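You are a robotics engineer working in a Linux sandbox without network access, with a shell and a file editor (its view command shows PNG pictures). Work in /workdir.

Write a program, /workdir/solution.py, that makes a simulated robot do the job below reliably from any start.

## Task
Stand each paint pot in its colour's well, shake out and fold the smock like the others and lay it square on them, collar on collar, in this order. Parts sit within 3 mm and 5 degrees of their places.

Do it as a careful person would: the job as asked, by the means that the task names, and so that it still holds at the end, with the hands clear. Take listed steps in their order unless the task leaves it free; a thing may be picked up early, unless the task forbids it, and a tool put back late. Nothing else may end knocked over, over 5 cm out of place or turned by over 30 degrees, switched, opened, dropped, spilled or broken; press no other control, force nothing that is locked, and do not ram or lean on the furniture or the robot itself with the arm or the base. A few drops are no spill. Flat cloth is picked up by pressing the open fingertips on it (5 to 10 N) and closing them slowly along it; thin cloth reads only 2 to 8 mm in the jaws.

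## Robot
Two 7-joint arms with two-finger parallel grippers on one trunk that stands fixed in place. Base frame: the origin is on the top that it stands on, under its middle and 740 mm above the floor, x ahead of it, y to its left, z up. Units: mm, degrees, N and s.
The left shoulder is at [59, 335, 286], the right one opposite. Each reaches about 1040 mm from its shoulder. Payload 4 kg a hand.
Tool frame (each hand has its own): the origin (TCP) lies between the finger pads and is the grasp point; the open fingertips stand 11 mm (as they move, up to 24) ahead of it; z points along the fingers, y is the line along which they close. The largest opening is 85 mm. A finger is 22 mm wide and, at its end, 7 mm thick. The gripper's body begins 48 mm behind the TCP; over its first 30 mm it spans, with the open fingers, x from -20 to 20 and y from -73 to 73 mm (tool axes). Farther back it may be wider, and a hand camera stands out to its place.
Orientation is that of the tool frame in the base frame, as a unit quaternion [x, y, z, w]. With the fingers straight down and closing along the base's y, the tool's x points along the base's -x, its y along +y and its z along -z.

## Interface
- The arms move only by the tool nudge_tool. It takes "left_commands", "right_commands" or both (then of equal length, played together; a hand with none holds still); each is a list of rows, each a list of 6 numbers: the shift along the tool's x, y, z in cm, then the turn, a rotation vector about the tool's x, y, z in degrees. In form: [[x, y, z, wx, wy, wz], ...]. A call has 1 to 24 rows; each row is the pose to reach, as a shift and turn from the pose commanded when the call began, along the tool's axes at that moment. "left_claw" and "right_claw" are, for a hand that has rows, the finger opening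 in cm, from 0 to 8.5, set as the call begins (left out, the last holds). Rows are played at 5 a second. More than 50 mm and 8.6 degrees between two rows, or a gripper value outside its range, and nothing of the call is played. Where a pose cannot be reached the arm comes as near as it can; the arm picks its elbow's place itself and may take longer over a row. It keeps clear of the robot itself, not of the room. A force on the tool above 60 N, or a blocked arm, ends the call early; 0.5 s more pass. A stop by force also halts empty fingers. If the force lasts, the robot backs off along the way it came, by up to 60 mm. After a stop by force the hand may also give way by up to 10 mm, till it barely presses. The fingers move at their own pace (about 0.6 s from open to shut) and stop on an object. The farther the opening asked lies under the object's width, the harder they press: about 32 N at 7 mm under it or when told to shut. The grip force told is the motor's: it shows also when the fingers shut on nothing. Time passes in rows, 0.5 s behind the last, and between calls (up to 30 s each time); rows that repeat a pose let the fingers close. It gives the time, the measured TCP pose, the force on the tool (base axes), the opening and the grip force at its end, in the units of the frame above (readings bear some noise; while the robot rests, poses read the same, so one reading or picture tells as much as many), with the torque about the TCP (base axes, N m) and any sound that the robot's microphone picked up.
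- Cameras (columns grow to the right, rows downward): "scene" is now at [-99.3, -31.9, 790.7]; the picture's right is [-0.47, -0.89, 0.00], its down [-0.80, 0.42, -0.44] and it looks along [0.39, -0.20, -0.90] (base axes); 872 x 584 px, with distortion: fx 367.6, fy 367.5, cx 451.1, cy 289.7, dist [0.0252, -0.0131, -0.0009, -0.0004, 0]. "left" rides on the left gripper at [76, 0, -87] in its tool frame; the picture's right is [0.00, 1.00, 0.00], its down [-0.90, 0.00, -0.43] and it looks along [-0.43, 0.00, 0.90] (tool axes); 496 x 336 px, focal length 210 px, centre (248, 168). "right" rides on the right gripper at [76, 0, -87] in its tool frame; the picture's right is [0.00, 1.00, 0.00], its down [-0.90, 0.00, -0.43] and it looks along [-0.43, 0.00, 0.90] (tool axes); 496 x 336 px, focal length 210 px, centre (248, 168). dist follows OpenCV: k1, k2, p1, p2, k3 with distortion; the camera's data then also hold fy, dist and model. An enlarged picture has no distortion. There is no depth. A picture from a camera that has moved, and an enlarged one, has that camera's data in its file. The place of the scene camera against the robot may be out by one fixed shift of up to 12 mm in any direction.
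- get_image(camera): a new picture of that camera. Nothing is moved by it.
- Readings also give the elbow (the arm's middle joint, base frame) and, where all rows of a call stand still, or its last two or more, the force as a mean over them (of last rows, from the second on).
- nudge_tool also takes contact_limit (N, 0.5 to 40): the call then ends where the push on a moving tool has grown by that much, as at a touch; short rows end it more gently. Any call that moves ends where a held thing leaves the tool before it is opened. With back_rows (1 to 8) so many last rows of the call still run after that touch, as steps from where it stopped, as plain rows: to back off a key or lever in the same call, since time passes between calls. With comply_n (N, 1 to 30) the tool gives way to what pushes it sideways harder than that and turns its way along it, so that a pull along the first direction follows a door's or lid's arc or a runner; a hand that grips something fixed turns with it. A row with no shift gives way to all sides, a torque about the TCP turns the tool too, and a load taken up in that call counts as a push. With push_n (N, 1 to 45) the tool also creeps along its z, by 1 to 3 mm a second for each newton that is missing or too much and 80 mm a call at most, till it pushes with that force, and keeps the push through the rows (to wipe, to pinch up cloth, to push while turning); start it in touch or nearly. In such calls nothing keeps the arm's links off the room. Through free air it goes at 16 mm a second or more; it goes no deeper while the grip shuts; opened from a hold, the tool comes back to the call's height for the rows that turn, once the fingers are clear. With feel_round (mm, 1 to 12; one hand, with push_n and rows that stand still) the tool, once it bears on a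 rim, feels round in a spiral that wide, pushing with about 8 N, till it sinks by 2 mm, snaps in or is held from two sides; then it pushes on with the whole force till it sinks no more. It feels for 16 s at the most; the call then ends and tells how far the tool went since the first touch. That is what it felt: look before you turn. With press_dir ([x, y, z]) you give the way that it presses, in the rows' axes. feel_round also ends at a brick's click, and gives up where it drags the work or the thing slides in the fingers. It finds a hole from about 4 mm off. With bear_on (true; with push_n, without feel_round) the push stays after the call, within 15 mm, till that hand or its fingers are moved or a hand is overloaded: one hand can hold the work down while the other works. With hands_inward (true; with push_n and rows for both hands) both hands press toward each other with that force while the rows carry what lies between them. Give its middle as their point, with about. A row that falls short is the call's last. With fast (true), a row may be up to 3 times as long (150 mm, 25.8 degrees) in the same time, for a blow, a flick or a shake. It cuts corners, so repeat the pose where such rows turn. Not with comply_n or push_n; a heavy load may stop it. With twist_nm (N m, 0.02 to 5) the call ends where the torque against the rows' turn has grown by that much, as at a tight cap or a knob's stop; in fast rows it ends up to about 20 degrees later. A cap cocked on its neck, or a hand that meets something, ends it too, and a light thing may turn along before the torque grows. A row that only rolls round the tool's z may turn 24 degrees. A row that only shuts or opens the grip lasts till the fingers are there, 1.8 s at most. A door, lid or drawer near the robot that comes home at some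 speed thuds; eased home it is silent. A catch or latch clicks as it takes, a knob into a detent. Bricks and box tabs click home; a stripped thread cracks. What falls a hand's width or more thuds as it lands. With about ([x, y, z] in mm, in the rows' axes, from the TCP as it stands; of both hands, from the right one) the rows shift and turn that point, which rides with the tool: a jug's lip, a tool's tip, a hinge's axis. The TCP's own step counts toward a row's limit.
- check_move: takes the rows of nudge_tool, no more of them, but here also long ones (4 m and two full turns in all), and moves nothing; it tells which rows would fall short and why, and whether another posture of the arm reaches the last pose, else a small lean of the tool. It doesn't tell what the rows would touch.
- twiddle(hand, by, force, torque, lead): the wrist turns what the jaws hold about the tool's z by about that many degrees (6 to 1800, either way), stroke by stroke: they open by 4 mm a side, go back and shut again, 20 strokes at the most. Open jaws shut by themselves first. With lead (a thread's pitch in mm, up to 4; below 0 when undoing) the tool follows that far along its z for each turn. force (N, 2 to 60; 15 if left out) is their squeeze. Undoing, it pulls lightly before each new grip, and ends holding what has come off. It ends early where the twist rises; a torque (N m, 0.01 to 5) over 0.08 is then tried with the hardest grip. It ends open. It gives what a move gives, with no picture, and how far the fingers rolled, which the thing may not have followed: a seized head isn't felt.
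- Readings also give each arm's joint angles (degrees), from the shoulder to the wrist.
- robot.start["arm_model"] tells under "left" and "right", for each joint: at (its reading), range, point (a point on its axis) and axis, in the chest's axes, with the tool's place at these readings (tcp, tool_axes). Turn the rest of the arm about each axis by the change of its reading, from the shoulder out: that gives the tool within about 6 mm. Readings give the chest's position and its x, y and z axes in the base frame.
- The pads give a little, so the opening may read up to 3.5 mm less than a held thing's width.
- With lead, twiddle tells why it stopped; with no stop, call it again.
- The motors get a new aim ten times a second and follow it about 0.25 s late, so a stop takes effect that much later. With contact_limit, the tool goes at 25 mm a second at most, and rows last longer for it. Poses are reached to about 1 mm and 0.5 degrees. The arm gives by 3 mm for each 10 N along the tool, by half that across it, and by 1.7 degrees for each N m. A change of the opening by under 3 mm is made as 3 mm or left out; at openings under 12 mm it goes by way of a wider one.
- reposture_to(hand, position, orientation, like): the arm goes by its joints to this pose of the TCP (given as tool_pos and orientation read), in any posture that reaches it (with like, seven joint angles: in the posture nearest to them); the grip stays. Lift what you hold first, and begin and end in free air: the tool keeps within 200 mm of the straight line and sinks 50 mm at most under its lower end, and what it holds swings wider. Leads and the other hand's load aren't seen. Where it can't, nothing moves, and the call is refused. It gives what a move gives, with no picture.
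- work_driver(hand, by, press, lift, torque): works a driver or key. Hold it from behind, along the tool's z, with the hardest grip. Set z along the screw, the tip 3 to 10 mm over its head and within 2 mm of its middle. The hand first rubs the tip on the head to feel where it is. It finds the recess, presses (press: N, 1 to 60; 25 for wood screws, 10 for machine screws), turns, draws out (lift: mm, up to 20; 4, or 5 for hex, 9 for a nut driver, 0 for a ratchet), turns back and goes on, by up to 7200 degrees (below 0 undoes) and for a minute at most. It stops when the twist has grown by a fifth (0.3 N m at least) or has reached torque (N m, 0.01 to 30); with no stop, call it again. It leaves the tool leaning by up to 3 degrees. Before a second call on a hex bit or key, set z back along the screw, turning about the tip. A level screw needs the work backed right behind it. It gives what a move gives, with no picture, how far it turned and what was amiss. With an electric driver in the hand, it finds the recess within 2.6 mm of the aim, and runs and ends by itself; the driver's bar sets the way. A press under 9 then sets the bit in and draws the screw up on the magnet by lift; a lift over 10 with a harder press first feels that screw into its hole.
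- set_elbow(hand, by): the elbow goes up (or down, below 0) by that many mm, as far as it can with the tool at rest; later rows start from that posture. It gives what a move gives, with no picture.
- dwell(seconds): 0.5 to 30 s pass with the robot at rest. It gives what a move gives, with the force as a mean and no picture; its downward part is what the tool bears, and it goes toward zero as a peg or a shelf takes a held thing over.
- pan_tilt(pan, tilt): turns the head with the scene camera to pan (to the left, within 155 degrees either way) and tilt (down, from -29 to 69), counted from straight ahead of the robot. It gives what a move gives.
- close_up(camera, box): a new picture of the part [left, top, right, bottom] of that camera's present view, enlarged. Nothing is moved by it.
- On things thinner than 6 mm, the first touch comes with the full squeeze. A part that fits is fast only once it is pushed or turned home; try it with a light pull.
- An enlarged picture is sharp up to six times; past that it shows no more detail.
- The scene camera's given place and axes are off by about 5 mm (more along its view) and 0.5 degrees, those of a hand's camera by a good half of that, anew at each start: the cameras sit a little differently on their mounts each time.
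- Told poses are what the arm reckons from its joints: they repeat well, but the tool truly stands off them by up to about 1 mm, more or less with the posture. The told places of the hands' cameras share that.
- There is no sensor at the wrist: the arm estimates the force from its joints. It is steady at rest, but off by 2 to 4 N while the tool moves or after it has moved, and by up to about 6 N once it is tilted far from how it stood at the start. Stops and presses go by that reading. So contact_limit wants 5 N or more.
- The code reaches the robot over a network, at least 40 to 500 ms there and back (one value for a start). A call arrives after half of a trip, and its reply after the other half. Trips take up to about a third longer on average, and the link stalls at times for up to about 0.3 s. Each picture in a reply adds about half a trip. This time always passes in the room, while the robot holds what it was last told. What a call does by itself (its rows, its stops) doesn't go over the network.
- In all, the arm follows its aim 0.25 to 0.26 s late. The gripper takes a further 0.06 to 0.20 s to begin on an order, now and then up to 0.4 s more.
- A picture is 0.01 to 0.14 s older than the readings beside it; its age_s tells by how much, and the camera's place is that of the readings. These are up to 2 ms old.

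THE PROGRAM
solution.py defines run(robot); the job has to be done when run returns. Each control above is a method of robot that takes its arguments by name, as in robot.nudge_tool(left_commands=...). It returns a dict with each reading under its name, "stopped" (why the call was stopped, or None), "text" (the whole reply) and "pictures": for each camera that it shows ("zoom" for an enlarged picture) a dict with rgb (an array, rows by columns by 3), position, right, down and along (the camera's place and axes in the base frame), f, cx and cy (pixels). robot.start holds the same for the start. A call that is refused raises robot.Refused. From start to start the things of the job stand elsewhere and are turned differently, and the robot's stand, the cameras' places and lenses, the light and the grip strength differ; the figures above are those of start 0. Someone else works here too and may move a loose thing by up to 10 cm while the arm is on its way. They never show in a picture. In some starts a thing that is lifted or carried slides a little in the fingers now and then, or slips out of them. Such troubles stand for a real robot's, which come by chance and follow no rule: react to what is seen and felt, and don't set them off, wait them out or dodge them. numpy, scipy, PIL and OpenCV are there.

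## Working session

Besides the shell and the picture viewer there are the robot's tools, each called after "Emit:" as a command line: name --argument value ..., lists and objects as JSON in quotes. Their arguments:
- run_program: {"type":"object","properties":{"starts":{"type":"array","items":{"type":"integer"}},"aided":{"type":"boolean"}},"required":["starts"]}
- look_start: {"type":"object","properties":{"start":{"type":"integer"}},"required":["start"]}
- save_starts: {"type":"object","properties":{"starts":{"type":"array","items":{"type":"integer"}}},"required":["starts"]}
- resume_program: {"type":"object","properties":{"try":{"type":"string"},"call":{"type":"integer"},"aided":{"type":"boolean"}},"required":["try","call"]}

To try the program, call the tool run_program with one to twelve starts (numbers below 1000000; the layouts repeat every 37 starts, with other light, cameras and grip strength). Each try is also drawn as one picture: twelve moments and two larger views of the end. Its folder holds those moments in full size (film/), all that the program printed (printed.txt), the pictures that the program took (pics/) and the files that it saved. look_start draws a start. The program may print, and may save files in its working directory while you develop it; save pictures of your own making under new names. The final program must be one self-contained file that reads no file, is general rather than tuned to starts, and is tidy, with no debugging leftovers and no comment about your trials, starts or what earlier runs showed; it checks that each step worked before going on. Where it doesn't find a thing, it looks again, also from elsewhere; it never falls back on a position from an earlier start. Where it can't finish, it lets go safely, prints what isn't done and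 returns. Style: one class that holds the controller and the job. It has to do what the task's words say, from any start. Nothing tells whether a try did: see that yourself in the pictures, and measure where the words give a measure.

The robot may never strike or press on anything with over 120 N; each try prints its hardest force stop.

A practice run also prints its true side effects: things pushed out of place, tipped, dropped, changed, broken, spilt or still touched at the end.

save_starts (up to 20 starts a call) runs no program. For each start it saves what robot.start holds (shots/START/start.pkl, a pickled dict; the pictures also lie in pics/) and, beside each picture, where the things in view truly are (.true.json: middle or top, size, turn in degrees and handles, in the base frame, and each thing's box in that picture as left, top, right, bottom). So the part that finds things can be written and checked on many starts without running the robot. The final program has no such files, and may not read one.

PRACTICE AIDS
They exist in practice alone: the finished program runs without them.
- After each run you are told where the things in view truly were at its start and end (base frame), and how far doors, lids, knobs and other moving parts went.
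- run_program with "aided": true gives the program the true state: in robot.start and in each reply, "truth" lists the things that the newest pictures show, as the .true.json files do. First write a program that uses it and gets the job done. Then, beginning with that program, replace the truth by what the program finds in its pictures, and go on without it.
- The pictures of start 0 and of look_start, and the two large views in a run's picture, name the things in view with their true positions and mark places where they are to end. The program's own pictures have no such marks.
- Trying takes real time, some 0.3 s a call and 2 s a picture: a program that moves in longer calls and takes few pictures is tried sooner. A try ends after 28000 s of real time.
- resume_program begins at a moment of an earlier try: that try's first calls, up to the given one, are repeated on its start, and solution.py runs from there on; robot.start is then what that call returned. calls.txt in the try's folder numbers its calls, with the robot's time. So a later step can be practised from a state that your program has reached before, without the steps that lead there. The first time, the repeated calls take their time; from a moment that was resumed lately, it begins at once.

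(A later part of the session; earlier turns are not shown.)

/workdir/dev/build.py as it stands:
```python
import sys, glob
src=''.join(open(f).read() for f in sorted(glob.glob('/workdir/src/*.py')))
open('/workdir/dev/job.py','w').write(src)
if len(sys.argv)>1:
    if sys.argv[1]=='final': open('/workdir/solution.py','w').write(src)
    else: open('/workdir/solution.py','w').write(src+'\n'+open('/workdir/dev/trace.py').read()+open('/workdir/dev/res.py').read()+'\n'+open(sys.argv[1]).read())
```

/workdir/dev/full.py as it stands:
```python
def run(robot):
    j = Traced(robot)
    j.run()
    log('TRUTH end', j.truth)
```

```bash
cd /workdir; cat dev/t_mock.py; cat dev/last.py; cat dev/show.py; cat dev/tr.py; ls dev runs | head -150; python -c "import pyflakes; print(pyflakes.__version__)"
```

```text
"""plays the last stage on a robot that just follows, and reports gaps, rolls and leans"""
import sys,pickle,glob
sys.path.insert(0,'/workdir/dev')
from job import *
np.set_printoptions(precision=0,suppress=True,linewidth=220)
class Mock(Job):
    def __init__(s,f):
        s.__dict__.update(pickle.load(open(f,'rb'))); s.P={h:s.rest_pose(h) for h in HANDS}; s.state={h+'_wrist_force':[0,0,7] for h in HANDS}; s.V=V
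    def where(s,h): return s.P[h].copy()
    def width(s,h): return 3
    def grip(s,*a,**k): pass
    def raise_elbow(s,h): pass
    def look(s,c): return None
    def keep(s,n,*a,**k): pass
    def note(s,*a): print('   ',*a)
    def play(s,paths,claws=None,**o):
        g=[];R={h:[] for h in paths};S={h:[] for h in paths}
        for i in range(len(next(iter(paths.values())))):
            for h in paths: s.P[h]=paths[h][i]; R[h].append(s.posture(h,s.P[h])[3]); S[h].append(s.slack(h,s.P[h]).min())
            g.append(s.gap(s.P))
        bad=min(g)<35 or any(min(S[h])<-8 or max(map(abs,R[h]))>165 for h in paths)
        if s.V or bad: print('  !' if bad else '   ','n',len(g),'gap',round(min(g)),*[f'{h[0]} {s.P[h]} roll {min(R[h]):.0f}..{max(R[h]):.0f} slack {min(S[h]):.0f}' for h in paths])
V=len(sys.argv)>2
for st in sys.argv[1].split(','):
    j=Mock(sorted(glob.glob(f'/workdir/runs/031_start{st}/memo*'))[0]); a=bearing(j.forward)
    print('start',st,'lane',j.lane(),'far',round(j.far),'pile',j.pile)
    strip=np.r_[j.spot(j.far-118,j.holder()@j.leftward-125),a-90]
    print('hem',j.fold_hem(strip,np.array([188,428])))
    for h in HANDS: j.park(h)
    pack=np.r_[j.lane()+222*j.leftward,a-90]; size=np.array([190,222]); home=j.pile
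    j.fetch_pile(pack,size); print('pile',j.pile)
    j.travel('right',j.view_pose('right',np.r_[j.pile[:2],0],560,a))
    print('stack',j.stack(pack,size))
    j.park('left'); j.push_pile(home)
"""python last.py RUN starts n : the last n top views (smock/final) of each start"""
import sys,glob,subprocess
run,starts,n=sys.argv[1],sys.argv[2].split(','),int(sys.argv[3])
kinds=sys.argv[5].split(',') if len(sys.argv)>5 else ['smock','final']
pats=[]
for s in starts:
    fs=[f for f in sorted(glob.glob(f'/workdir/runs/{run}_start{s}/[0-9]*.pkl')) if any(f.endswith('_'+k+'.pkl') for k in kinds)][-n:]
    fs=fs[:1]*(n-len(fs))+fs
    pats+=[f[14:-4] for f in fs]
subprocess.run(['python','show.py',str(n),sys.argv[4] if len(sys.argv)>4 else '1800']+pats,cwd='/workdir/dev')
"""montage of a run's kept pictures: ortho views for hand pictures, crops for scene pictures"""
from t_fit import *
ims=[]
for pat in sys.argv[3:]:
  for f in sorted(glob.glob('/workdir/runs/'+pat+'.pkl')):
    if 'memo' in f: continue
    j,p=load(f)
    name=f.split('runs/')[1][:-4].replace('_start','/')
    sm=[t for t in p['truth'] or [] if 'own_corners' in t]
    if p['rgb'].shape[1]==872:
        hands=np.mean([p['state'][h+'_tool_pos'] for h in HANDS],0) if 'one' not in f else np.array(p['state']['right_tool_pos'])
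        c=project(p,hands-[0,0,40]).astype(int); x=np.clip(c[0]-140,0,872-280); y=np.clip(c[1]-140,0,584-280)
        im=cv2.resize(p['rgb'][y:y+280,x:x+280,::-1],(550,550),interpolation=cv2.INTER_CUBIC)
    elif p.get('raw'):
        im=np.pad(p['rgb'][...,::-1],((80,80),(0,0),(0,0))).copy()
    else:
        z=p.get('z',8)
        c=p.get('centre')
        if c is None:
            points,known,patches=j.cloth_patches(p,8,j.pile) if 'pile' not in f else (None,None,None)
            c=points[patches[0]].mean(0) if patches else j.pile[:2]
        reach=p.get('reach',280)
        im,px=view(j,p,np.array(c),reach,z,reach/275)
        for t in sm:
            for a in px(np.array(t['own_corners'])[:,:2]): cv2.circle(im,tuple(a),4,(0,255,0),1)
        for a in px(np.array(p.get('marks',np.zeros((0,2))))): cv2.circle(im,tuple(a),3,(0,0,255),-1)
        for k in range(0,2*reach,100): cv2.line(im,(int(k*275/reach),544),(int(k*275/reach),550),(255,0,0),2)
    if sm: name+=f" z{sm[0]['top_z']:.0f}"
    cv2.putText(im,name,(4,22),0,.7,(255,0,255),2); ims.append(im)
mont(ims,int(sys.argv[1]),int(sys.argv[2]))
import sys,glob,pickle
for pat in sys.argv[1:]:
  for f in sorted(glob.glob('/workdir/runs/'+pat+'.pkl')):
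    if 'memo' in f: continue
    p=pickle.load(open(f,'rb'))
    for t in p['truth'] or []:
        if 'own_corners' in t: print(f[14:-4],'top',t['top_z'],'own',[[int(v) for v in c] for c in t['own_corners']],'neck',t['neck'],'box',[[int(v) for v in c] for c in t['corners']])
dev:
__pycache__
base.py
build.py
c1.py
c2.py
c3.py
callpic.py
data.py
e1.py
e10.py
e11.py
e12.py
e13.py
e14.py
e2.py
e3.py
e4.py
e5.py
e6.py
e7.py
e8.py
e9.py
f1.py
full.py
geo.py
job.py
k.py
last.py
lib.py
mont.py
o.py
p1.py
p2.py
res.py
sheet0.jpg
sheet12.jpg
sheet24.jpg
show.py
t.py
t_fit.py
t_held.py
t_mock.py
t_pack.py
t_pair.py
t_sat.py
t_scene.py
tr.py
trace.py
v.jpg
v.png
v1.jpg
v2.jpg
x1.py
x2.py
x3.py
x4.py
x5.py

runs:
002_start1
004_start1
005_start1
006_start1
007_start1
008_start1
009_start1
010_start1
011_start1
012_start1
013_start1
014_start1
015_start1
016_start1
017_start1
018_start1
019_start1
020_start1
021_start1
022_start0
022_start10
022_start11
022_start4
022_start6
022_start8
023_start0
023_start1
023_start4
023_start6
024_start0
024_start1
024_start4
024_start6
025_start0
025_start10
025_start13
025_start24
025_start6
025_start8
026_start0
026_start10
026_start13
026_start17
026_start24
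026_start28
026_start30
026_start8
027_start24
027_start8
028_start1
028_start20
028_start22
028_start34
028_start6
028_start9
029_start20
029_start22
029_start6
029_start9
030_start20
031_start1
031_start20
031_start22
031_start34
031_start6
031_start9
032_start1
033_start1
034_start1
035_start1
036_start22
036_start24
036_start34
037_start24
037_start34
038_start1
039_start1Traceback (most recent call last):
  File "<string>", line 1, in <module>
    import pyflakes; print(pyflakes.__version__)
    ^^^^^^^^^^^^^^^
ModuleNotFoundError: No module named 'pyflakes'
```

```bash
cd /workdir; cat > dev/lint.py <<'E'
import ast,sys,builtins,symtable
f=sys.argv[1]; src=open(f).read(); tree=ast.parse(src)
top=symtable.symtable(src,f,'exec'); G={s.get_name() for s in top.get_symbols() if s.is_assigned() or s.is_imported() or s.is_namespace()}|set(dir(builtins))
usedG=set()
def walk(t):
    for s in t.get_symbols():
        if s.is_global() and s.is_referenced():
            usedG.add(s.get_name())
            if s.get_name() not in G: print('undefined',s.get_name(),'in',t.get_name())
    for c in t.get_children(): walk(c)
walk(top)
print('unused globals',G-set(dir(builtins))-usedG)
for fn in ast.walk(tree):
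    if isinstance(fn,ast.FunctionDef):
        st={n.id for n in ast.walk(fn) if isinstance(n,ast.Name) and isinstance(n.ctx,ast.Store)}|{a.arg for a in fn.args.args}
        ld={n.id for n in ast.walk(fn) if isinstance(n,ast.Name) and isinstance(n.ctx,ast.Load)}
        if st-ld-{'_','self'}: print('unused in',fn.name,st-ld-{'_','self'})
cls=[c for c in tree.body if isinstance(c,ast.ClassDef)][0]
M={m.name:m for m in cls.body if isinstance(m,ast.FunctionDef)}
A={n.attr for n in ast.walk(cls) if isinstance(n,ast.Attribute) and isinstance(n.ctx,ast.Store)}
U={n.attr for n in ast.walk(cls) if isinstance(n,ast.Attribute) and isinstance(n.value,ast.Name) and n.value.id=='self' and isinstance(n.ctx,ast.Load)}
print('missing attrs',U-A-set(M)); print('unused methods',set(M)-U)
for n in ast.walk(cls):
    if isinstance(n,ast.Call) and isinstance(n.func,ast.Attribute) and isinstance(n.func.value,ast.Name) and n.func.value.id=='self' and n.func.attr in M:
        m=M[n.func.attr]; k=len(m.args.args)-(not m.decorator_list)
        if any(isinstance(a,ast.Starred) for a in n.args) or m.args.vararg: continue
        if not k-len(m.args.defaults)<=len(n.args)+len([x for x in n.keywords if x.arg in [a.arg for a in m.args.args]])<=k: print('arity',n.func.attr,n.lineno)
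print('long lines',[i+1 for i,l in enumerate(src.split('\n')) if len(l)>130])
E
python dev/build.py dev/full.py; python dev/lint.py dev/job.py
```

```text
unused globals {'Job'}
unused in slack {'elbow'}
unused in unwind {'wrist'}
missing attrs set()
unused methods {'run', '__init__'}
long lines [368, 369, 800, 1120, 1287]
```

Emit:
run_program --starts '[1,6,9,20,22,24,34,19]' --aided true

```text
start 1: the program ran to its end; ended at 600 s after 300 calls; force stops 1, the hardest at 60 N; side effects: pile board was pushed out of place; picture: runs/040_start1/film.png
truly, at the start (base frame, mm): paint pot middle [446.0, 179.0, 23.0], turned -34.0 degrees; paint pot middle [496.0, -13.0, 32.0], turned -17.0 degrees; paint pot middle [415.0, -53.0, 32.0], turned 100.0 degrees; paint pot middle [506.0, 94.0, 32.0], turned -109.0 degrees; paint pot middle [385.0, 17.0, 32.0], turned -74.0 degrees; yellow painting smock middle [110.0, -748.0, 32.0], its own corners (two of the hem, then the upper outer ends) [[105.0, -827.0, 1.0], [105.0, -754.0, 1.0], [214.0, -711.0, 1.0], [27.0, -793.0, 1.0]], the middle of its top edge [142.0, -668.0, 5.0], 21% lying open; folded smock middle [384.0, -702.0, 40.0], turned 95.0 degrees; pots board middle [370.0, 15.0, 5.0], turned 90.0 degrees; folded smock middle [371.0, -709.0, 19.0], turned 92.0 degrees; beech pot holder middle [288.0, 15.0, 18.0], turned 90.0 degrees; smock board middle [379.0, -707.0, 5.0], turned 93.0 degrees
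truly, at the end (base frame, mm): paint pot middle [258.0, -43.0, 40.0], turned -34.0 degrees; paint pot middle [258.0, 15.0, 40.0], turned 13.0 degrees; paint pot middle [257.0, 74.0, 40.0], turned 100.0 degrees; paint pot middle [317.0, -43.0, 40.0], turned -109.0 degrees; paint pot middle [318.0, 73.0, 40.0], turned -59.0 degrees; yellow painting smock middle [393.0, -234.0, 63.0], its own corners (two of the hem, then the upper outer ends) [[316.0, -296.0, 56.0], [342.0, -163.0, 59.0], [311.0, -159.0, 57.0], [360.0, -223.0, 64.0]], the middle of its top edge [264.0, -256.0, 52.0], 32% lying open; folded smock middle [359.0, -237.0, 40.0], turned 91.0 degrees; folded smock middle [349.0, -241.0, 19.0], turned 89.0 degrees; smock board middle [354.0, -242.0, 5.0], turned 90.0 degrees
Not done: the pile is not back in its place.

start 6: the program ran to its end; ended at 1219 s after 501 calls; force stops 0; side effects: none; picture: runs/040_start6/film.png
truly, at the start (base frame, mm): paint pot middle [180.0, 313.0, 23.0], turned -180.0 degrees; paint pot middle [396.0, 139.0, 32.0], turned 2.0 degrees; paint pot middle [353.0, 199.0, 32.0], turned 94.0 degrees; paint pot middle [299.0, 267.0, 32.0], turned 93.0 degrees; paint pot middle [265.0, 187.0, 32.0], turned 29.0 degrees; yellow painting smock middle [607.0, -610.0, 32.0], its own corners (two of the hem, then the upper outer ends) [[649.0, -677.0, 2.0], [607.0, -618.0, 1.0], [670.0, -519.0, 1.0], [566.0, -695.0, 1.0]], the middle of its top edge [586.0, -526.0, 5.0], 20% lying open; folded smock middle [751.0, -326.0, 40.0], turned 123.0 degrees; pots board middle [251.0, 130.0, 5.0], turned 135.0 degrees; folded smock middle [742.0, -332.0, 19.0], turned 121.0 degrees; smock board middle [749.0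, -333.0, 5.0], turned 122.0 degrees; beech pot holder middle [193.0, 72.0, 18.0], turned 135.0 degrees
truly, at the end (base frame, mm): paint pot middle [213.0, 11.0, 40.0], turned 150.0 degrees; paint pot middle [172.0, 50.0, 40.0], turned 33.0 degrees; paint pot middle [131.0, 93.0, 40.0], turned 108.0 degrees; paint pot middle [256.0, 52.0, 40.0], turned 79.0 degrees; paint pot middle [173.0, 133.0, 40.0], turned 29.0 degrees; yellow painting smock middle [613.0, -137.0, 13.0], its own corners (two of the hem, then the upper outer ends) [[610.0, -245.0, 4.0], [666.0, -190.0, 12.0], [693.0, -168.0, 8.0], [650.0, -148.0, 5.0]], the middle of its top edge [640.0, -240.0, 2.0], 27% lying open; folded smock middle [728.0, -323.0, 40.0], turned 121.0 degrees; folded smock middle [721.0, -329.0, 19.0], turned 118.0 degrees; smock board middle [726.0, -330.0, 5.0], turned 120.0 degrees
Not done: the pile is not back in its place.

start 9: the program ran to its end; ended at 2763 s after 1042 calls; force stops 0; side effects: none; picture: runs/040_start9/film.png
truly, at the start (base frame, mm): paint pot middle [361.0, 399.0, 23.0], turned -162.0 degrees; paint pot middle [510.0, 145.0, 32.0], turned -131.0 degrees; paint pot middle [423.0, 132.0, 32.0], turned 175.0 degrees; paint pot middle [480.0, 311.0, 32.0], turned 124.0 degrees; paint pot middle [415.0, 215.0, 32.0], turned 150.0 degrees; yellow painting smock middle [84.0, -521.0, 32.0], its own corners (two of the hem, then the upper outer ends) [[113.0, -595.0, 1.0], [83.0, -529.0, 1.0], [163.0, -444.0, 1.0], [28.0, -597.0, 1.0]], the middle of its top edge [80.0, -435.0, 5.0], 21% lying open; pots board middle [370.0, 215.0, 5.0], turned 90.0 degrees; beech pot holder middle [288.0, 215.0, 18.0], turned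 90.0 degrees
truly, at the end (base frame, mm): paint pot middle [258.0, 157.0, 40.0], turned 137.0 degrees; paint pot middle [259.0, 215.0, 40.0], turned -162.0 degrees; paint pot middle [258.0, 273.0, 40.0], turned 132.0 degrees; paint pot middle [319.0, 158.0, 40.0], turned 94.0 degrees; paint pot middle [318.0, 273.0, 40.0], turned 149.0 degrees; yellow painting smock middle [444.0, -512.0, 63.0], its own corners (two of the hem, then the upper outer ends) [[373.0, -595.0, 56.0], [397.0, -446.0, 58.0], [376.0, -453.0, 59.0], [380.0, -504.0, 62.0]], the middle of its top edge [312.0, -515.0, 54.0], 32% lying open; folded smock middle [413.0, -518.0, 40.0], turned 93.0 degrees; folded smock middle [401.0, -524.0, 19.0], turned 90.0 degrees; smock board middle [408.0, -523.0, 5.0], turned 92.0 degrees; pots board middle [371.0, 213.0, 5.0], turned 90.0 degrees
Not done: the smock does not lie neatly folded on the pile.

start 20: the program ran to its end; ended at 275 s after 179 calls; force stops 0; side effects: none; picture: runs/040_start20/film.png
truly, at the start (base frame, mm): paint pot middle [339.0, 244.0, 32.0], turned -33.0 degrees; paint pot middle [461.0, 121.0, 18.0], turned -94.0 degrees; paint pot middle [315.0, 97.0, 32.0], turned 100.0 degrees; paint pot middle [407.0, 241.0, 32.0], turned -88.0 degrees; paint pot middle [315.0, 165.0, 32.0], turned 150.0 degrees; yellow painting smock middle [-49.0, -615.0, 32.0], its own corners (two of the hem, then the upper outer ends) [[-58.0, -694.0, 1.0], [-54.0, -621.0, 1.0], [57.0, -584.0, 1.0], [-134.0, -656.0, 1.0]], the middle of its top edge [-12.0, -537.0, 5.0], 20% lying open; pots board middle [270.0, 165.0, 5.0], turned 90.0 degrees; beech pot holder middle [188.0, 165.0, 18.0], turned 90.0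 degrees; folded smock middle [299.0, -530.0, 40.0], turned 88.0 degrees; folded smock middle [289.0, -530.0, 19.0], turned 85.0 degrees; smock board middle [294.0, -534.0, 5.0], turned 87.0 degrees
truly, at the end (base frame, mm): paint pot middle [160.0, 106.0, 40.0], turned -23.0 degrees; paint pot middle [159.0, 165.0, 40.0], turned -149.0 degrees; paint pot middle [159.0, 223.0, 40.0], turned 176.0 degrees; paint pot middle [220.0, 106.0, 40.0], turned -103.0 degrees; paint pot middle [220.0, 222.0, 40.0], turned 165.0 degrees; yellow painting smock middle [-49.0, -615.0, 32.0], its own corners (two of the hem, then the upper outer ends) [[-58.0, -694.0, 1.0], [-54.0, -621.0, 1.0], [57.0, -584.0, 1.0], [-134.0, -656.0, 1.0]], the middle of its top edge [-12.0, -537.0, 5.0], 20% lying open; folded smock middle [299.0, -530.0, 40.0], turned 88.0 degrees; folded smock middle [289.0, -530.0, 19.0], turned 85.0 degrees; smock board middle [294.0, -534.0, 5.0], turned 87.0 degrees
Not done: pots not in their wells (green), and the smock.

start 22: the program ran to its end; ended at 761 s after 384 calls; force stops 0; side effects: pile board was pushed out of place; picture: runs/040_start22/film.png
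truly, at the start (base frame, mm): paint pot middle [351.0, 61.0, 18.0], turned -6.0 degrees; paint pot middle [464.0, -116.0, 18.0], turned -86.0 degrees; paint pot middle [347.0, -156.0, 32.0], turned -144.0 degrees; paint pot middle [465.0, -24.0, 19.0], turned 98.0 degrees; paint pot middle [280.0, -98.0, 32.0], turned -90.0 degrees; yellow painting smock middle [-34.0, -864.0, 32.0], its own corners (two of the hem, then the upper outer ends) [[-1.0, -936.0, 1.0], [-35.0, -871.0, 1.0], [40.0, -782.0, 1.0], [-86.0, -942.0, 1.0]], the middle of its top edge [-43.0, -778.0, 5.0], 20% lying open; folded smock middle [300.0, -748.0, 40.0], turned 84.0 degrees; folded smock middle [290.0, -745.0, 19.0], turned 81.0 degrees; smock board middle [295.0, -752.0, 5.0], turned 83.0 degrees; pots board middle [270.0, -85.0, 5.0], turned 90.0 degrees; beech pot holder middle [188.0, -85.0, 18.0], turned 90.0 degrees
truly, at the end (base frame, mm): paint pot middle [153.0, -144.0, 41.0], turned -53.0 degrees; paint pot middle [156.0, -83.0, 40.0], turned -79.0 degrees; paint pot middle [156.0, -23.0, 40.0], turned -129.0 degrees; paint pot middle [216.0, -139.0, 40.0], turned -150.0 degrees; paint pot middle [216.0, -23.0, 40.0], turned -75.0 degrees; yellow painting smock middle [340.0, -324.0, 56.0], its own corners (two of the hem, then the upper outer ends) [[307.0, -428.0, 31.0], [335.0, -233.0, 42.0], [305.0, -250.0, 52.0], [230.0, -405.0, 42.0]], the middle of its top edge [217.0, -268.0, 24.0], 41% lying open; folded smock middle [342.0, -334.0, 40.0], turned 91.0 degrees; folded smock middle [332.0, -338.0, 19.0], turned 88.0 degrees; smock board middle [337.0, -339.0, 5.0], turned 90.0 degrees
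Not done: the pile is not back in its place.

start 24: the program ran to its end; ended at 2700 s after 1165 calls; force stops 1, the hardest at 60 N; side effects: none; picture: runs/040_start24/film.png
truly, at the start (base frame, mm): paint pot middle [188.0, 319.0, 23.0], turned 132.0 degrees; paint pot middle [394.0, 156.0, 32.0], turned -9.0 degrees; paint pot middle [331.0, 114.0, 32.0], turned 145.0 degrees; paint pot middle [306.0, 233.0, 32.0], turned 170.0 degrees; paint pot middle [283.0, 162.0, 32.0], turned -165.0 degrees; yellow painting smock middle [586.0, -639.0, 32.0], its own corners (two of the hem, then the upper outer ends) [[637.0, -699.0, 2.0], [587.0, -647.0, 1.0], [634.0, -540.0, 1.0], [557.0, -729.0, 1.0]], the middle of its top edge [553.0, -559.0, 5.0], 20% lying open; pots board middle [251.0, 130.0, 5.0], turned 135.0 degrees; beech pot holder middle [193.0, 72.0, 18.0], turned 135.0 degrees; folded smock middle [816.0, -389.0, 40.0], turned 132.0 degrees
truly, at the end (base frame, mm): paint pot middle [206.0, 17.0, 40.0], turned 104.0 degrees; paint pot middle [163.0, 57.0, 40.0], turned 24.0 degrees; paint pot middle [120.0, 96.0, 40.0], turned 163.0 degrees; paint pot middle [246.0, 63.0, 40.0], turned 173.0 degrees; paint pot middle [161.0, 141.0, 40.0], turned -147.0 degrees; yellow painting smock middle [809.0, -357.0, 62.0], its own corners (two of the hem, then the upper outer ends) [[803.0, -460.0, 56.0], [709.0, -339.0, 60.0], [698.0, -356.0, 52.0], [770.0, -365.0, 57.0]], the middle of its top edge [725.0, -457.0, 52.0], 33% lying open
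Not done: the smock does not lie neatly folded on the pile.

start 34: the program ran to its end; ended at 1369 s after 575 calls; force stops 0; side effects: pile board was pushed out of place; picture: runs/040_start34/film.png
truly, at the start (base frame, mm): paint pot middle [382.0, 56.0, 23.0], turned 16.0 degrees; paint pot middle [515.0, -179.0, 32.0], turned 119.0 degrees; paint pot middle [415.0, -153.0, 32.0], turned 100.0 degrees; paint pot middle [492.0, -20.0, 32.0], turned -150.0 degrees; paint pot middle [440.0, -94.0, 32.0], turned 95.0 degrees; yellow painting smock middle [91.0, -886.0, 32.0], its own corners (two of the hem, then the upper outer ends) [[103.0, -964.0, 1.0], [88.0, -893.0, 1.0], [186.0, -828.0, 1.0], [19.0, -947.0, 1.0]], the middle of its top edge [106.0, -801.0, 5.0], 21% lying open; folded smock middle [400.0, -798.0, 40.0], turned 76.0 degrees; folded smock middle [390.0, -797.0, 19.0], turned 74.0 degrees; smock board middle [393.0, -801.0, 5.0], turned 75.0 degrees; pots board middle [370.0, -85.0, 5.0], turned 90.0 degrees; beech pot holder middle [288.0, -85.0, 18.0], turned 90.0 degrees
truly, at the end (base frame, mm): paint pot middle [245.0, -153.0, 40.0], turned 14.0 degrees; paint pot middle [245.0, -97.0, 40.0], turned 150.0 degrees; paint pot middle [245.0, -39.0, 40.0], turned 129.0 degrees; paint pot middle [304.0, -155.0, 40.0], turned -148.0 degrees; paint pot middle [305.0, -39.0, 40.0], turned 109.0 degrees; yellow painting smock middle [397.0, -335.0, 61.0], its own corners (two of the hem, then the upper outer ends) [[341.0, -405.0, 52.0], [361.0, -258.0, 58.0], [338.0, -239.0, 44.0], [331.0, -336.0, 56.0]], the middle of its top edge [267.0, -325.0, 52.0], 33% lying open; folded smock middle [360.0, -337.0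, 40.0], turned 92.0 degrees; folded smock middle [350.0, -341.0, 19.0], turned 89.0 degrees; smock board middle [355.0, -341.0, 5.0], turned 90.0 degrees
Not done: the pile is not back in its place.

start 19: the program ran to its end; ended at 594 s after 314 calls; force stops 0; side effects: none; picture: runs/040_start19/film.png
truly, at the start (base frame, mm): paint pot middle [467.0, 178.0, 23.0], turned 177.0 degrees; paint pot middle [431.0, -66.0, 32.0], turned -160.0 degrees; paint pot middle [563.0, -75.0, 18.0], turned 83.0 degrees; paint pot middle [480.0, 23.0, 32.0], turned -123.0 degrees; paint pot middle [415.0, 15.0, 32.0], turned 150.0 degrees; yellow painting smock middle [64.0, -763.0, 32.0], its own corners (two of the hem, then the upper outer ends) [[84.0, -840.0, 1.0], [62.0, -770.0, 1.0], [152.0, -695.0, 1.0], [-1.0, -831.0, 1.0]], the middle of its top edge [70.0, -677.0, 5.0], 21% lying open; pots board middle [370.0, 15.0, 5.0], turned 90.0 degrees; beech pot holder middle [288.0, 15.0, 18.0], turned 90.0 degrees; folded smock middle [401.0, -730.0, 40.0], turned 107.0 degrees; folded smock middle [391.0, -742.0, 19.0], turned 104.0 degrees; smock board middle [397.0, -736.0, 5.0], turned 106.0 degrees
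truly, at the end (base frame, mm): paint pot middle [259.0, -44.0, 40.0], turned 165.0 degrees; paint pot middle [259.0, 15.0, 40.0], turned -145.0 degrees; paint pot middle [259.0, 72.0, 40.0], turned 112.0 degrees; paint pot middle [319.0, -44.0, 40.0], turned -124.0 degrees; paint pot middle [318.0, 72.0, 40.0], turned 165.0 degrees; yellow painting smock middle [422.0, -725.0, 63.0], its own corners (two of the hem, then the upper outer ends) [[363.0, -804.0, 61.0], [334.0, -684.0, 61.0], [341.0, -684.0, 68.0], [362.0, -735.0, 70.0]], the middle of its top edge [302.0, -764.0, 52.0], 31% lying open
Done.
```

```bash
cd /workdir; for s in 1 6 9 19 20 22 24 34; do echo "=== $s"; grep -E "^NOTE (fit|folded|overhang|pile|span)|SHORT|REFUSED" runs/040_start$s/log.txt | cut -c1-190 | tail -32; done
```

```text
=== 1
   SHORT {'right': array([319.2,  75. ,  38.5,  60. ,   0. ,   0. ])}
   SHORT {'right': array([258.6,  74.2,  38.6,  45. ,   0. ,   0. ])}
   SHORT {'right': array([258.2,  15.3,  38.6,  60. ,   0. ,   0. ])}
   SHORT {'right': array([258.6, -42.2,  39.3,  60. ,   0. ,   0. ])}
   SHORT {'right': array([318.8, -41.5,  39.2,  45. ,   0. ,   0. ])}
NOTE pile [ 385.2 -703.  -175.8] (220.28533935546875, 185.3809814453125)
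NOTE fit [  147.4 -1076.1    81. ] [-219.1 -195.3] misfit 11.5 panel 185 slant 174 area 291 True False
   SHORT {'left': array([630.8, -74.9, 420. , -90. ,   0. ,  -0. ]), 'right': array([ 628.5, -614.9,  420. ,  -69.9,    0. ,   -0. ])}
NOTE span 465.6495220100846
NOTE fit [  82.1 -205.2  313.5] [-169.6 -176.8] misfit 5.9 panel 30 slant -40 area 799 False False
NOTE span 356.8747005934671
NOTE fit [ 286.  -119.6  273. ] [-203.7 -177.7] misfit 5.6 panel 79 slant -1 area 1035 True True
NOTE span 357.4423680681458
NOTE fit [ 315.2 -125.1  267. ] [-214.2 -178.9] misfit 3.2 panel 84 slant 4 area 1098 False True
NOTE folded [ 466.9 -122.2  -90. ] [190.6 435. ] neck 13 bulge 2 fill 0.97
NOTE folded [453.  119.6 -90. ] [193.7 225. ] neck 6 bulge 5 fill 0.94
NOTE pile [ 385.8 -704.2 -177.9] (218.96095275878906, 187.6490936279297)
NOTE pile [ 358.9 -238.9 -180. ] (186.0, 216.0)
NOTE folded [452.4 120.2 -90. ] [193.7 225. ] neck 6 bulge 5 fill 0.95
NOTE overhang [18.1 -7.5  5.9 27.5]
   SHORT {'right': array([358.9, -95.9,  -9. ,  90. ,   0. ,  -8. ])}
NOTE pile [ 374.4 -231.6 -180. ] (216.0, 255.0)
   SHORT {'right': array([374.4, -88.6,  -9. ,  90. ,   0. ,  -8. ])}
NOTE pile [ 376.  -232.4 -180. ] (213.0, 255.0)
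   SHORT {'right': array([376. , -89.4,  -9. ,  90. ,   0. ,  -8. ])}
NOTE pile [ 376.  -232.4 -180. ] (213.0, 252.00001525878906)
   SHORT {'right': array([376. , -89.4,  -9. ,  90. ,   0. ,  -8. ])}
NOTE pile [ 374.6 -231.8 -180. ] (212.99996948242188, 254.99998474121094)
=== 6
NOTE fit [293.7 -19.6 315.8] [ -87.6 -130.8] misfit 5.4 panel 78 slant 3 area 1008 True True
NOTE span 357.7599682012978
NOTE fit [307.4 -12.5 312.8] [-103.4 -133.4] misfit 3.3 panel 85 slant 4 area 1074 False True
NOTE folded [413.3  95.6 -45. ] [174.6 430.6] neck 3 bulge 3 fill 0.97
NOTE folded [375.2 124.8 -45. ] [176.8 214.3] neck 5 bulge 1 fill 0.95
NOTE pile [ 751.3 -328.2 -148. ] (220.37351989746094, 190.16360473632812)
NOTE pile [ 691.1 -232.4 -147.5] (219.96556091308594, 189.13356018066406)
NOTE pile [ 567.7 -154.  -151.4] (215.00460815429688, 187.949462890625)
NOTE pile [ 567.1 -183.4 -144.2] (219.211669921875, 195.15780639648438)
NOTE folded [379.9  97.1 -50.2] [175.7 205.5] neck 2 bulge 3 fill 0.95
NOTE pile [ 732.3 -327.5 -150.5] (215.97528076171875, 196.44436645507812)
NOTE fit [ 739.2 -102.7  252. ] [693.8 -16.7] misfit 7.0 panel -39 slant -179 area 373 True False
NOTE fit [ 407.6 -398.3  100.5] [-410.2 -202.7] misfit 8.9 panel 10 slant 147 area 349 False False
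NOTE fit [318.1 -32.  297.8] [-416.9 -217.4] misfit 10.4 panel 37 slant -65 area 315 True False
NOTE fit [ 639.3 -447.3  100.5] [-334.3 -239.1] misfit 10.5 panel 190 slant 110 area 326 True False
NOTE span 526.363526270568
NOTE fit [ 246.1 -444.4   57.8] [-104.8 -138.8] misfit 7.0 panel -21 slant -107 area 706 True False
NOTE span 528.9806723392799
NOTE fit [ 189.1 -217.5    1.5] [ -96.  -136.1] misfit 5.2 panel 37 slant -48 area 857 False False
NOTE span 355.8216202601576
NOTE fit [261.7 -70.7 326.2] [ -88.1 -131.7] misfit 5.1 panel 61 slant -8 area 937 False True
NOTE span 357.0965421458017
NOTE fit [321.2   1.  312.8] [-116.8 -134.2] misfit 3.8 panel 97 slant 3 area 1121 True True
NOTE span 356.53605328916035
NOTE fit [304.4 -17.  315. ] [ -98.2 -132. ] misfit 4.1 panel 83 slant 3 area 1030 False True
NOTE folded [411.5  93.3 -44.1] [183.7 421. ] neck -44 bulge 2 fill 0.96
NOTE folded [375.6 137.8 -45. ] [185.6 222.7] neck -43 bulge 5 fill 0.92
NOTE pile [ 734.1 -332.  -150.9] (220.5790557861328, 189.40074157714844)
NOTE pile [ 679.  -233.3 -150.9] (220.87039184570312, 187.94383239746094)
NOTE pile [ 570.7 -160.8 -157.1] (220.5007781982422, 189.1524658203125)
NOTE pile [ 561.9 -187.2 -143.1] (218.40003967285156, 195.60000610351562)
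NOTE folded [377.2  83.5 -62.6] [186.3 204.3] neck 8 bulge 3 fill 0.94
=== 9
NOTE pile [ 413.1 -529.4 -178. ] (218.1109161376953, 186.0956573486328)
NOTE pile [ 358.9 -244.6 -180. ] (186.0, 216.0)
NOTE folded [471.8 118.4 -88.6] [196.  226.2] neck -6 bulge 2 fill 0.93
NOTE overhang [28.9  4.4  7.1 24.6]
NOTE pile [ 419.  -517.3 -180. ] (222.00003051757812, 255.0)
   SHORT {'left': array([631.5, 127.6, 420. , -88.8,   0. ,   0. ]), 'right': array([ 633.9, -412.4,  420. ,  -78.7,    0. ,    0. ])}
NOTE span 343.65423014431764
NOTE fit [431.3 -31.9 204.8] [-191.1 -179.1] misfit 10.1 panel 57 slant 66 area 403 True False
   SHORT {'left': array([631.5, 127.6, 420. , -89.5,   0. ,   0. ]), 'right': array([ 633.9, -412.4,  420. ,  -68.5,    0. ,    0. ])}
NOTE span 515.2839678632464
NOTE fit [  58.7 -285.1   39.8] [-188.4 -182.6] misfit 5.1 panel 31 slant -132 area 858 False False
   SHORT {'left': array([631.5, 127.6, 420. , -89.4,   0. ,   0. ]), 'right': array([ 633.9, -412.4,  420. ,  -93.7,    0. ,    0. ])}
NOTE span 449.4832346544159
NOTE fit [143.4  49.9 303.8] [-213.9 -178.6] misfit 8.5 panel 38 slant -32 area 839 False False
   SHORT {'left': array([631.5, 127.6, 420. , -89.6,   0. ,   0. ]), 'right': array([ 633.9, -412.4,  420. ,  -74.5,    0. ,    0. ])}
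NOTE span 452.1977901142313
NOTE fit [ 452.3 -108.   194.2] [-196.8 -178.2] misfit 10.0 panel 56 slant 78 area 572 False False
   SHORT {'left': array([631.5, 127.6, 420. , -89.9,   0. ,   0. ]), 'right': array([ 633.9, -412.4,  420. ,  -72.7,    0. ,    0. ])}
NOTE span 507.721913238312
NOTE fit [  76.  -279.5   39.8] [-192.1 -181.1] misfit 5.4 panel 40 slant -131 area 912 False False
   SHORT {'left': array([631.5, 127.6, 420. , -89.4,   0. ,   0. ]), 'right': array([ 633.9, -412.4,  420. ,  -94.8,    0. ,    0. ])}
NOTE span 440.9971834429648
NOTE fit [335.7  21.2 240.8] [-208.4 -179.5] misfit 4.3 panel 28 slant 30 area 877 True False
NOTE span 358.04847765616694
NOTE fit [317.5  81.8 270.8] [-220.6 -177.4] misfit 3.2 panel 94 slant 2 area 1117 False True
NOTE folded [458.6  81.  -88.8] [190.4 421.6] neck 14 bulge 3 fill 0.99
NOTE folded [465.1 120.1 -88.8] [186.  227.2] neck 12 bulge 3 fill 0.95
NOTE pile [ 412.2 -524.3 -178.1] (217.9789276123047, 186.19662475585938)
NOTE pile [ 358.7 -240.8 -178.3] (218.89952087402344, 185.64207458496094)
NOTE folded [465.1 122.2 -88.8] [186.2 229.7] neck 12 bulge 3 fill 0.94
NOTE overhang [12.6  0.1  8.7 32.8]
NOTE pile [ 427.2 -517.5 -180. ] (216.0, 255.0)
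=== 19
   SHORT {'right': array([317.2,  70.3,  38.5,  60. ,   0. ,   0. ])}
   SHORT {'right': array([257.8,  13.2,  39.2,  60. ,   0. ,   0. ])}
   SHORT {'right': array([317.6, -45.3,  38.6,  45. ,   0. ,   0. ])}
   SHORT {'right': array([415.6, 176.6, 105. ,  45. ,   0. ,   0. ])}
   SHORT {'right': array([257.2, -45.3,  40.1,  45. ,   0. ,   0. ])}
   SHORT {'right': array([ 351.7, -231.9,    5.7,   15. ,    0. ,    0. ])}
   SHORT {'right': array([ 389.2, -222.4,   21.6,   75. ,   14.2,   53.1])}
   SHORT {'right': array([257.6,  70.5,  38.5,  45. ,   0. ,   0. ])}
NOTE pile [ 401.7 -734.5 -164.1] (222.11203002929688, 187.08511352539062)
NOTE fit [  180.7 -1073.3    96.8] [  71.1 -176.2] misfit 11.7 panel 170 slant 177 area 295 True False
   SHORT {'left': array([620.6, -77. , 420. , -89.8,   0. ,   0. ]), 'right': array([ 620.6, -617. ,  420. ,  -73. ,    0. ,    0. ])}
NOTE span 458.37229460736626
NOTE fit [  81.8 -222.5  315.8] [-200.3 -182.7] misfit 3.5 panel 41 slant -48 area 900 False False
   SHORT {'left': array([ 620.6, -112. ,  420. ,  -97.8,    0. ,    0. ]), 'right': array([ 620.6, -482. ,  477.6, -133.2,    0. ,    0. ])}
NOTE span 344.8819172249594
NOTE fit [ 263.5 -124.8  273.8] [-192.5 -177.2] misfit 5.3 panel 68 slant -1 area 1023 True True
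NOTE span 358.39969996053543
NOTE fit [ 297.8 -122.8  270.8] [-198.3 -177.9] misfit 3.2 panel 90 slant 1 area 1125 False True
NOTE folded [ 452.3 -118.1  -90. ] [181.3 432. ] neck -4 bulge 2 fill 0.98
NOTE folded [442.2 109.8 -90. ] [187.5 219. ] neck -3 bulge -1 fill 0.94
NOTE pile [ 402.7 -735.  -164.1] (218.81536865234375, 187.0850830078125)
NOTE pile [ 361.  -246.2 -180. ] (185.99998474121094, 218.99996948242188)
NOTE folded [441.6 108.2 -90. ] [184.4 216. ] neck -0 bulge 2 fill 0.96
NOTE overhang [ 4.5  0.4 10.5 16.6]
NOTE pile [ 409.1 -735.  -161.6] (250.452392578125, 203.9669189453125)
=== 20
   SHORT {'right': array([219.7, 224.3,  38.7,  75. ,   2.6,   9.7])}
   SHORT {'right': array([158. , 225.1,  38.7, 135. ,  -7.1,   7.1])}
   SHORT {'right': array([159.8, 107.2,  40.2,  75. ,   0. ,   0. ])}
   SHORT {'right': array([219.4, 105.7,  39.3,  45. ,   0. ,   0. ])}
   SHORT {'left': array([ 330.5, -122.1,   21.6,  315. ,   38.9,  -38.9])}
   SHORT {'left': array([159.5, 161.9,  41.1, 300. , -10. ,  17.3])}
=== 22
   SHORT {'right': array([155.4, -25. ,  38.5,  45. ,   0. ,   0. ])}
   SHORT {'right': array([324.8, 170.5,  21.6,  60. ,  27.5,  47.6])}
   SHORT {'right': array([ 154.2, -143.2,   40.1,   60. ,   -5. ,   -8.7])}
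   SHORT {'right': array([324.9, 170.5,  21.6,  60. ,  27.5,  47.6])}
   SHORT {'right': array([154. , -84.2,  39.5,  75. ,   0. ,   0. ])}
   SHORT {'right': array([324.8, 170.7,  21.6,  60. ,  27.5,  47.6])}
   SHORT {'right': array([ 213.3, -141.6,   40.5,   45. ,   -7.1,   -7.1])}
NOTE pile [ 300.5 -753.6  172.4] (186.54908752441406, 219.4578399658203)
NOTE fit [ 281.5 -848.8  160.5] [-699.9   68.8] misfit 11.0 panel -4 slant -2 area 295 True False
   SHORT {'left': array([ 532.7, -172.5,  420. ,  -90.1,    0. ,    0. ]), 'right': array([ 532.7, -712.5,  420. ,  -69.6,    0. ,    0. ])}
NOTE span 470.7978284418596
NOTE fit [  11.1 -293.8  312. ] [-142.  -183.4] misfit 4.5 panel 29 slant -45 area 805 False False
   SHORT {'left': array([ 138.3, -205.3,    7. ,  312. ,   16.1,  -17.8]), 'right': array([ 375.6, -411.1,    7. ,  277. ,    0. ,   -0. ])}
NOTE fit [  15.5 -292.5  311.2] [-148.6 -183.9] misfit 4.7 panel 29 slant -45 area 798 False False
   SHORT {'left': array([ 141.8, -210.2,    7. ,  311.2,   15.8,  -18. ]), 'right': array([ 373.8, -413.5,    7. ,  276.2,    0. ,   -0. ])}
NOTE fit [  15.5 -294.5  312. ] [-148.  -183.6] misfit 4.6 panel 29 slant -46 area 797 False False
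   SHORT {'left': array([ 532.7, -172.5,  420. ,  -89.2,    0. ,    0. ]), 'right': array([ 532.7, -712.5,  420. ,  -93.4,    0. ,    0. ])}
NOTE span 464.84889008568405
NOTE fit [  -1.5 -266.5  298.5] [-130.8 -180.5] misfit 4.7 panel -33 slant -29 area 783 False False
   SHORT {'left': array([ 532.7, -207.5,  420. ,  -96. ,    0. ,    0. ]), 'right': array([ 532.7, -577.5,  467. , -131.5,    0. ,    0. ])}
NOTE span 351.2913581407047
NOTE fit [  27.1 -340.9  328.5] [-105.  -172.1] misfit 5.8 panel 30 slant -51 area 798 False True
   SHORT {'left': array([ 532.7, -207.5,  420. ,  -85.6,    0. ,    0. ]), 'right': array([ 532.7, -577.5,  472.2, -135.5,    0. ,    0. ])}
NOTE span 340.2953397108054
NOTE fit [ 220.  -223.1  273.8] [-141.2 -179.1] misfit 5.2 panel 85 slant -3 area 1031 False True
NOTE folded [ 365.6 -216.8  -90. ] [200. 417.] neck 1 bulge 5 fill 0.95
NOTE folded [361.8  41.1 -90. ] [196.9 231. ] neck -8 bulge 2 fill 0.95
NOTE pile [ 301.8 -749.8  171.9] (187.52471923828125, 219.3445281982422)
NOTE pile [ 342.3 -333.8 -180. ] (183.0, 219.0)
NOTE folded [360.4  40.2 -90. ] [196.9 231. ] neck -9 bulge 5 fill 0.96
NOTE overhang [26.  18.6 34.  13.4]
   SHORT {'right': array([ 342.3, -190.8,   -9. ,   90. ,    0. ,   -8. ])}
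=== 24
NOTE folded [415.  101.7 -45. ] [190.  424.3] neck 8 bulge 5 fill 0.99
NOTE folded [370.3 140.  -43.3] [191.6 228.6] neck 4 bulge 3 fill 0.94
NOTE pile [ 800.6 -385.  -139. ] (221.1650390625, 190.55429077148438)
NOTE pile [ 726.5 -297.9 -137.9] (220.6598663330078, 187.39671325683594)
NOTE pile [ 649.  -215.  -137.3] (219.42361450195312, 187.54446411132812)
NOTE pile [ 550.6 -184.5 -144.8] (220.14878845214844, 187.2778778076172)
NOTE folded [370.1 139.1 -42.6] [190.8 225.6] neck 3 bulge 2 fill 0.95
NOTE overhang [25.2 -3.3 10.1 26.6]
NOTE pile [ 804.3 -365.9 -137.5] (258.9253845214844, 222.9891357421875)
   SHORT {'left': array([500.6, 254.2, 420. , -45.7,   0. ,   0. ]), 'right': array([ 882.5, -127.7,  420. ,  -24.2,    0. ,    0. ])}
NOTE span 381.30486139509645
NOTE fit [385.  -17.9 321. ] [515.1  13.6] misfit 9.7 panel 24 slant 143 area 659 True False
   SHORT {'left': array([500.6, 254.2, 420. , -45.5,   0. ,   0. ]), 'right': array([ 882.5, -127.7,  420. ,  -42.5,    0. ,    0. ])}
NOTE span 500.2857756267414
NOTE fit [ 419.8 -444.    87.8] [ -88.3 -134.1] misfit 4.1 panel 34 slant -132 area 888 False False
   SHORT {'left': array([500.6, 254.2, 420. , -45.7,   0. ,   0. ]), 'right': array([ 882.5, -127.7,  420. ,  -37. ,    0. ,    0. ])}
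NOTE span 428.15668649760005
NOTE fit [377.2 -48.8 285.8] [-109.  -136.1] misfit 7.5 panel 34 slant 28 area 715 False False
NOTE fit [ 197.6 -224.8  341.2] [-114.8 -136.4] misfit 7.3 panel -34 slant -28 area 717 False False
NOTE span 359.2084838797108
NOTE fit [297.8  -8.9 318. ] [-115.4 -134. ] misfit 4.5 panel 92 slant -2 area 1102 True True
NOTE span 357.5330835862379
NOTE fit [319.8  10.  313.5] [-114.5 -133. ] misfit 3.4 panel 99 slant 4 area 1138 False True
NOTE folded [407.7 105.8 -45. ] [192.2 426.4] neck 4 bulge 0 fill 0.98
NOTE folded [368.  137.3 -45. ] [187.8 224.9] neck 0 bulge 3 fill 0.95
NOTE pile [ 792.9 -381.2 -137.3] (221.797607421875, 188.22271728515625)
NOTE pile [ 713.5 -297.9 -135. ] (222.73858642578125, 186.67616271972656)
NOTE pile [ 631.  -221.7 -135. ] (218.49600219726562, 186.67616271972656)
NOTE pile [ 540.8 -192.2 -139.1] (218.99868774414062, 186.80633544921875)
NOTE folded [367.9 137.7 -45. ] [187.8 227. ] neck -1 bulge 3 fill 0.94
NOTE overhang [11.9  0.2 11.8 23.4]
NOTE pile [ 800.3 -370.1 -134.1] (255.1809539794922, 213.93431091308594)
=== 34
NOTE pile [ 410.1 -811.5  166. ] (208.09555053710938, 259.75567626953125)
   SHORT {'left': array([ 631.9, -173.3,  420. ,  -59.6,    0. ,    0. ]), 'right': array([ 636.6, -713.3,  420. ,  -78.6,    0. ,    0. ])}
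NOTE span 333.2931552819107
NOTE fit [ 438.6 -299.1  243. ] [478.4 -18.7] misfit 9.4 panel -4 slant -172 area 555 True False
   SHORT {'left': array([ 631.9, -173.3,  420. ,  -58.8,    0. ,    0. ]), 'right': array([ 636.6, -713.3,  420. ,  -69.6,    0. ,    0. ])}
NOTE span 419.71777598899325
NOTE fit [ 386.3 -552.8  160.5] [-203.3 -181.8] misfit 9.8 panel 9 slant 108 area 577 True False
   SHORT {'left': array([ 631.9, -173.3,  420. ,  -89. ,    0. ,    0. ]), 'right': array([ 636.6, -713.3,  420. ,  -92.6,    0. ,    0. ])}
NOTE span 472.8362756807227
NOTE fit [  74.3 -590.9   45.8] [-187.5 -180.9] misfit 5.9 panel 34 slant -137 area 873 True False
   SHORT {'left': array([ 631.9, -173.3,  420. ,  -89.8,    0. ,    0. ]), 'right': array([ 636.6, -713.3,  420. ,  -89.4,    0. ,    0. ])}
NOTE span 509.6600501977506
NOTE fit [  93.9 -287.2  306. ] [-217.5 -182.6] misfit 4.9 panel 14 slant -39 area 780 True False
NOTE span 358.71465057001717
NOTE fit [ 326.4 -236.8  267. ] [-213.7 -178.4] misfit 4.8 panel 90 slant 5 area 1083 True True
NOTE span 357.73294483761146
NOTE fit [ 318.7 -222.4  267. ] [-213.4 -178.3] misfit 3.7 panel 82 slant 5 area 1072 False True
NOTE folded [ 470.4 -218.4  -91.2] [182.5 425.3] neck -1 bulge 3 fill 0.97
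NOTE folded [ 471.9 -217.6  -91.3] [183.7 425.8] neck -3 bulge 3 fill 0.97
NOTE folded [457.2 112.2 -90. ] [184.4 222. ] neck -1 bulge 5 fill 0.94
NOTE pile [ 398.7 -801.2  166. ] (187.72254943847656, 219.00967407226562)
NOTE pile [ 362.1 -342.1 -180. ] (186.0, 219.00001525878906)
NOTE folded [457.3 112.1 -90. ] [187.5 222. ] neck -1 bulge 5 fill 0.92
NOTE overhang [17.8 -9.9  9.2 26.9]
   SHORT {'right': array([ 362.1, -199.1,   -9. ,   90. ,    0. ,   -8. ])}
NOTE pile [ 381.  -336.6  178.7] (219.87905883789062, 248.80523681640625)
   SHORT {'right': array([ 384.2, -193.6,   -9. ,   88.7,   -0.2,   -8. ])}
NOTE pile [ 381.2 -337.  -180. ] (219.00001525878906, 249.0)
   SHORT {'right': array([ 381.2, -194. ,   -9. ,   90. ,    0. ,   -8. ])}
NOTE pile [ 381.6 -336.7 -180. ] (219.0, 249.0)
   SHORT {'right': array([ 381.6, -193.7,   -9. ,   90. ,    0. ,   -8. ])}
NOTE pile [ 380.7 -336.2 -180. ] (245.99996948242188, 221.99996948242188)
```

```bash
cd /workdir/dev; python show.py 4 1800 '040_start1/*final' '040_start19/*final' '040_start22/*final' '040_start34/*final' '040_start9/*final' '040_start24/*final' '040_start6/*final'
```

```text
(no output)
```

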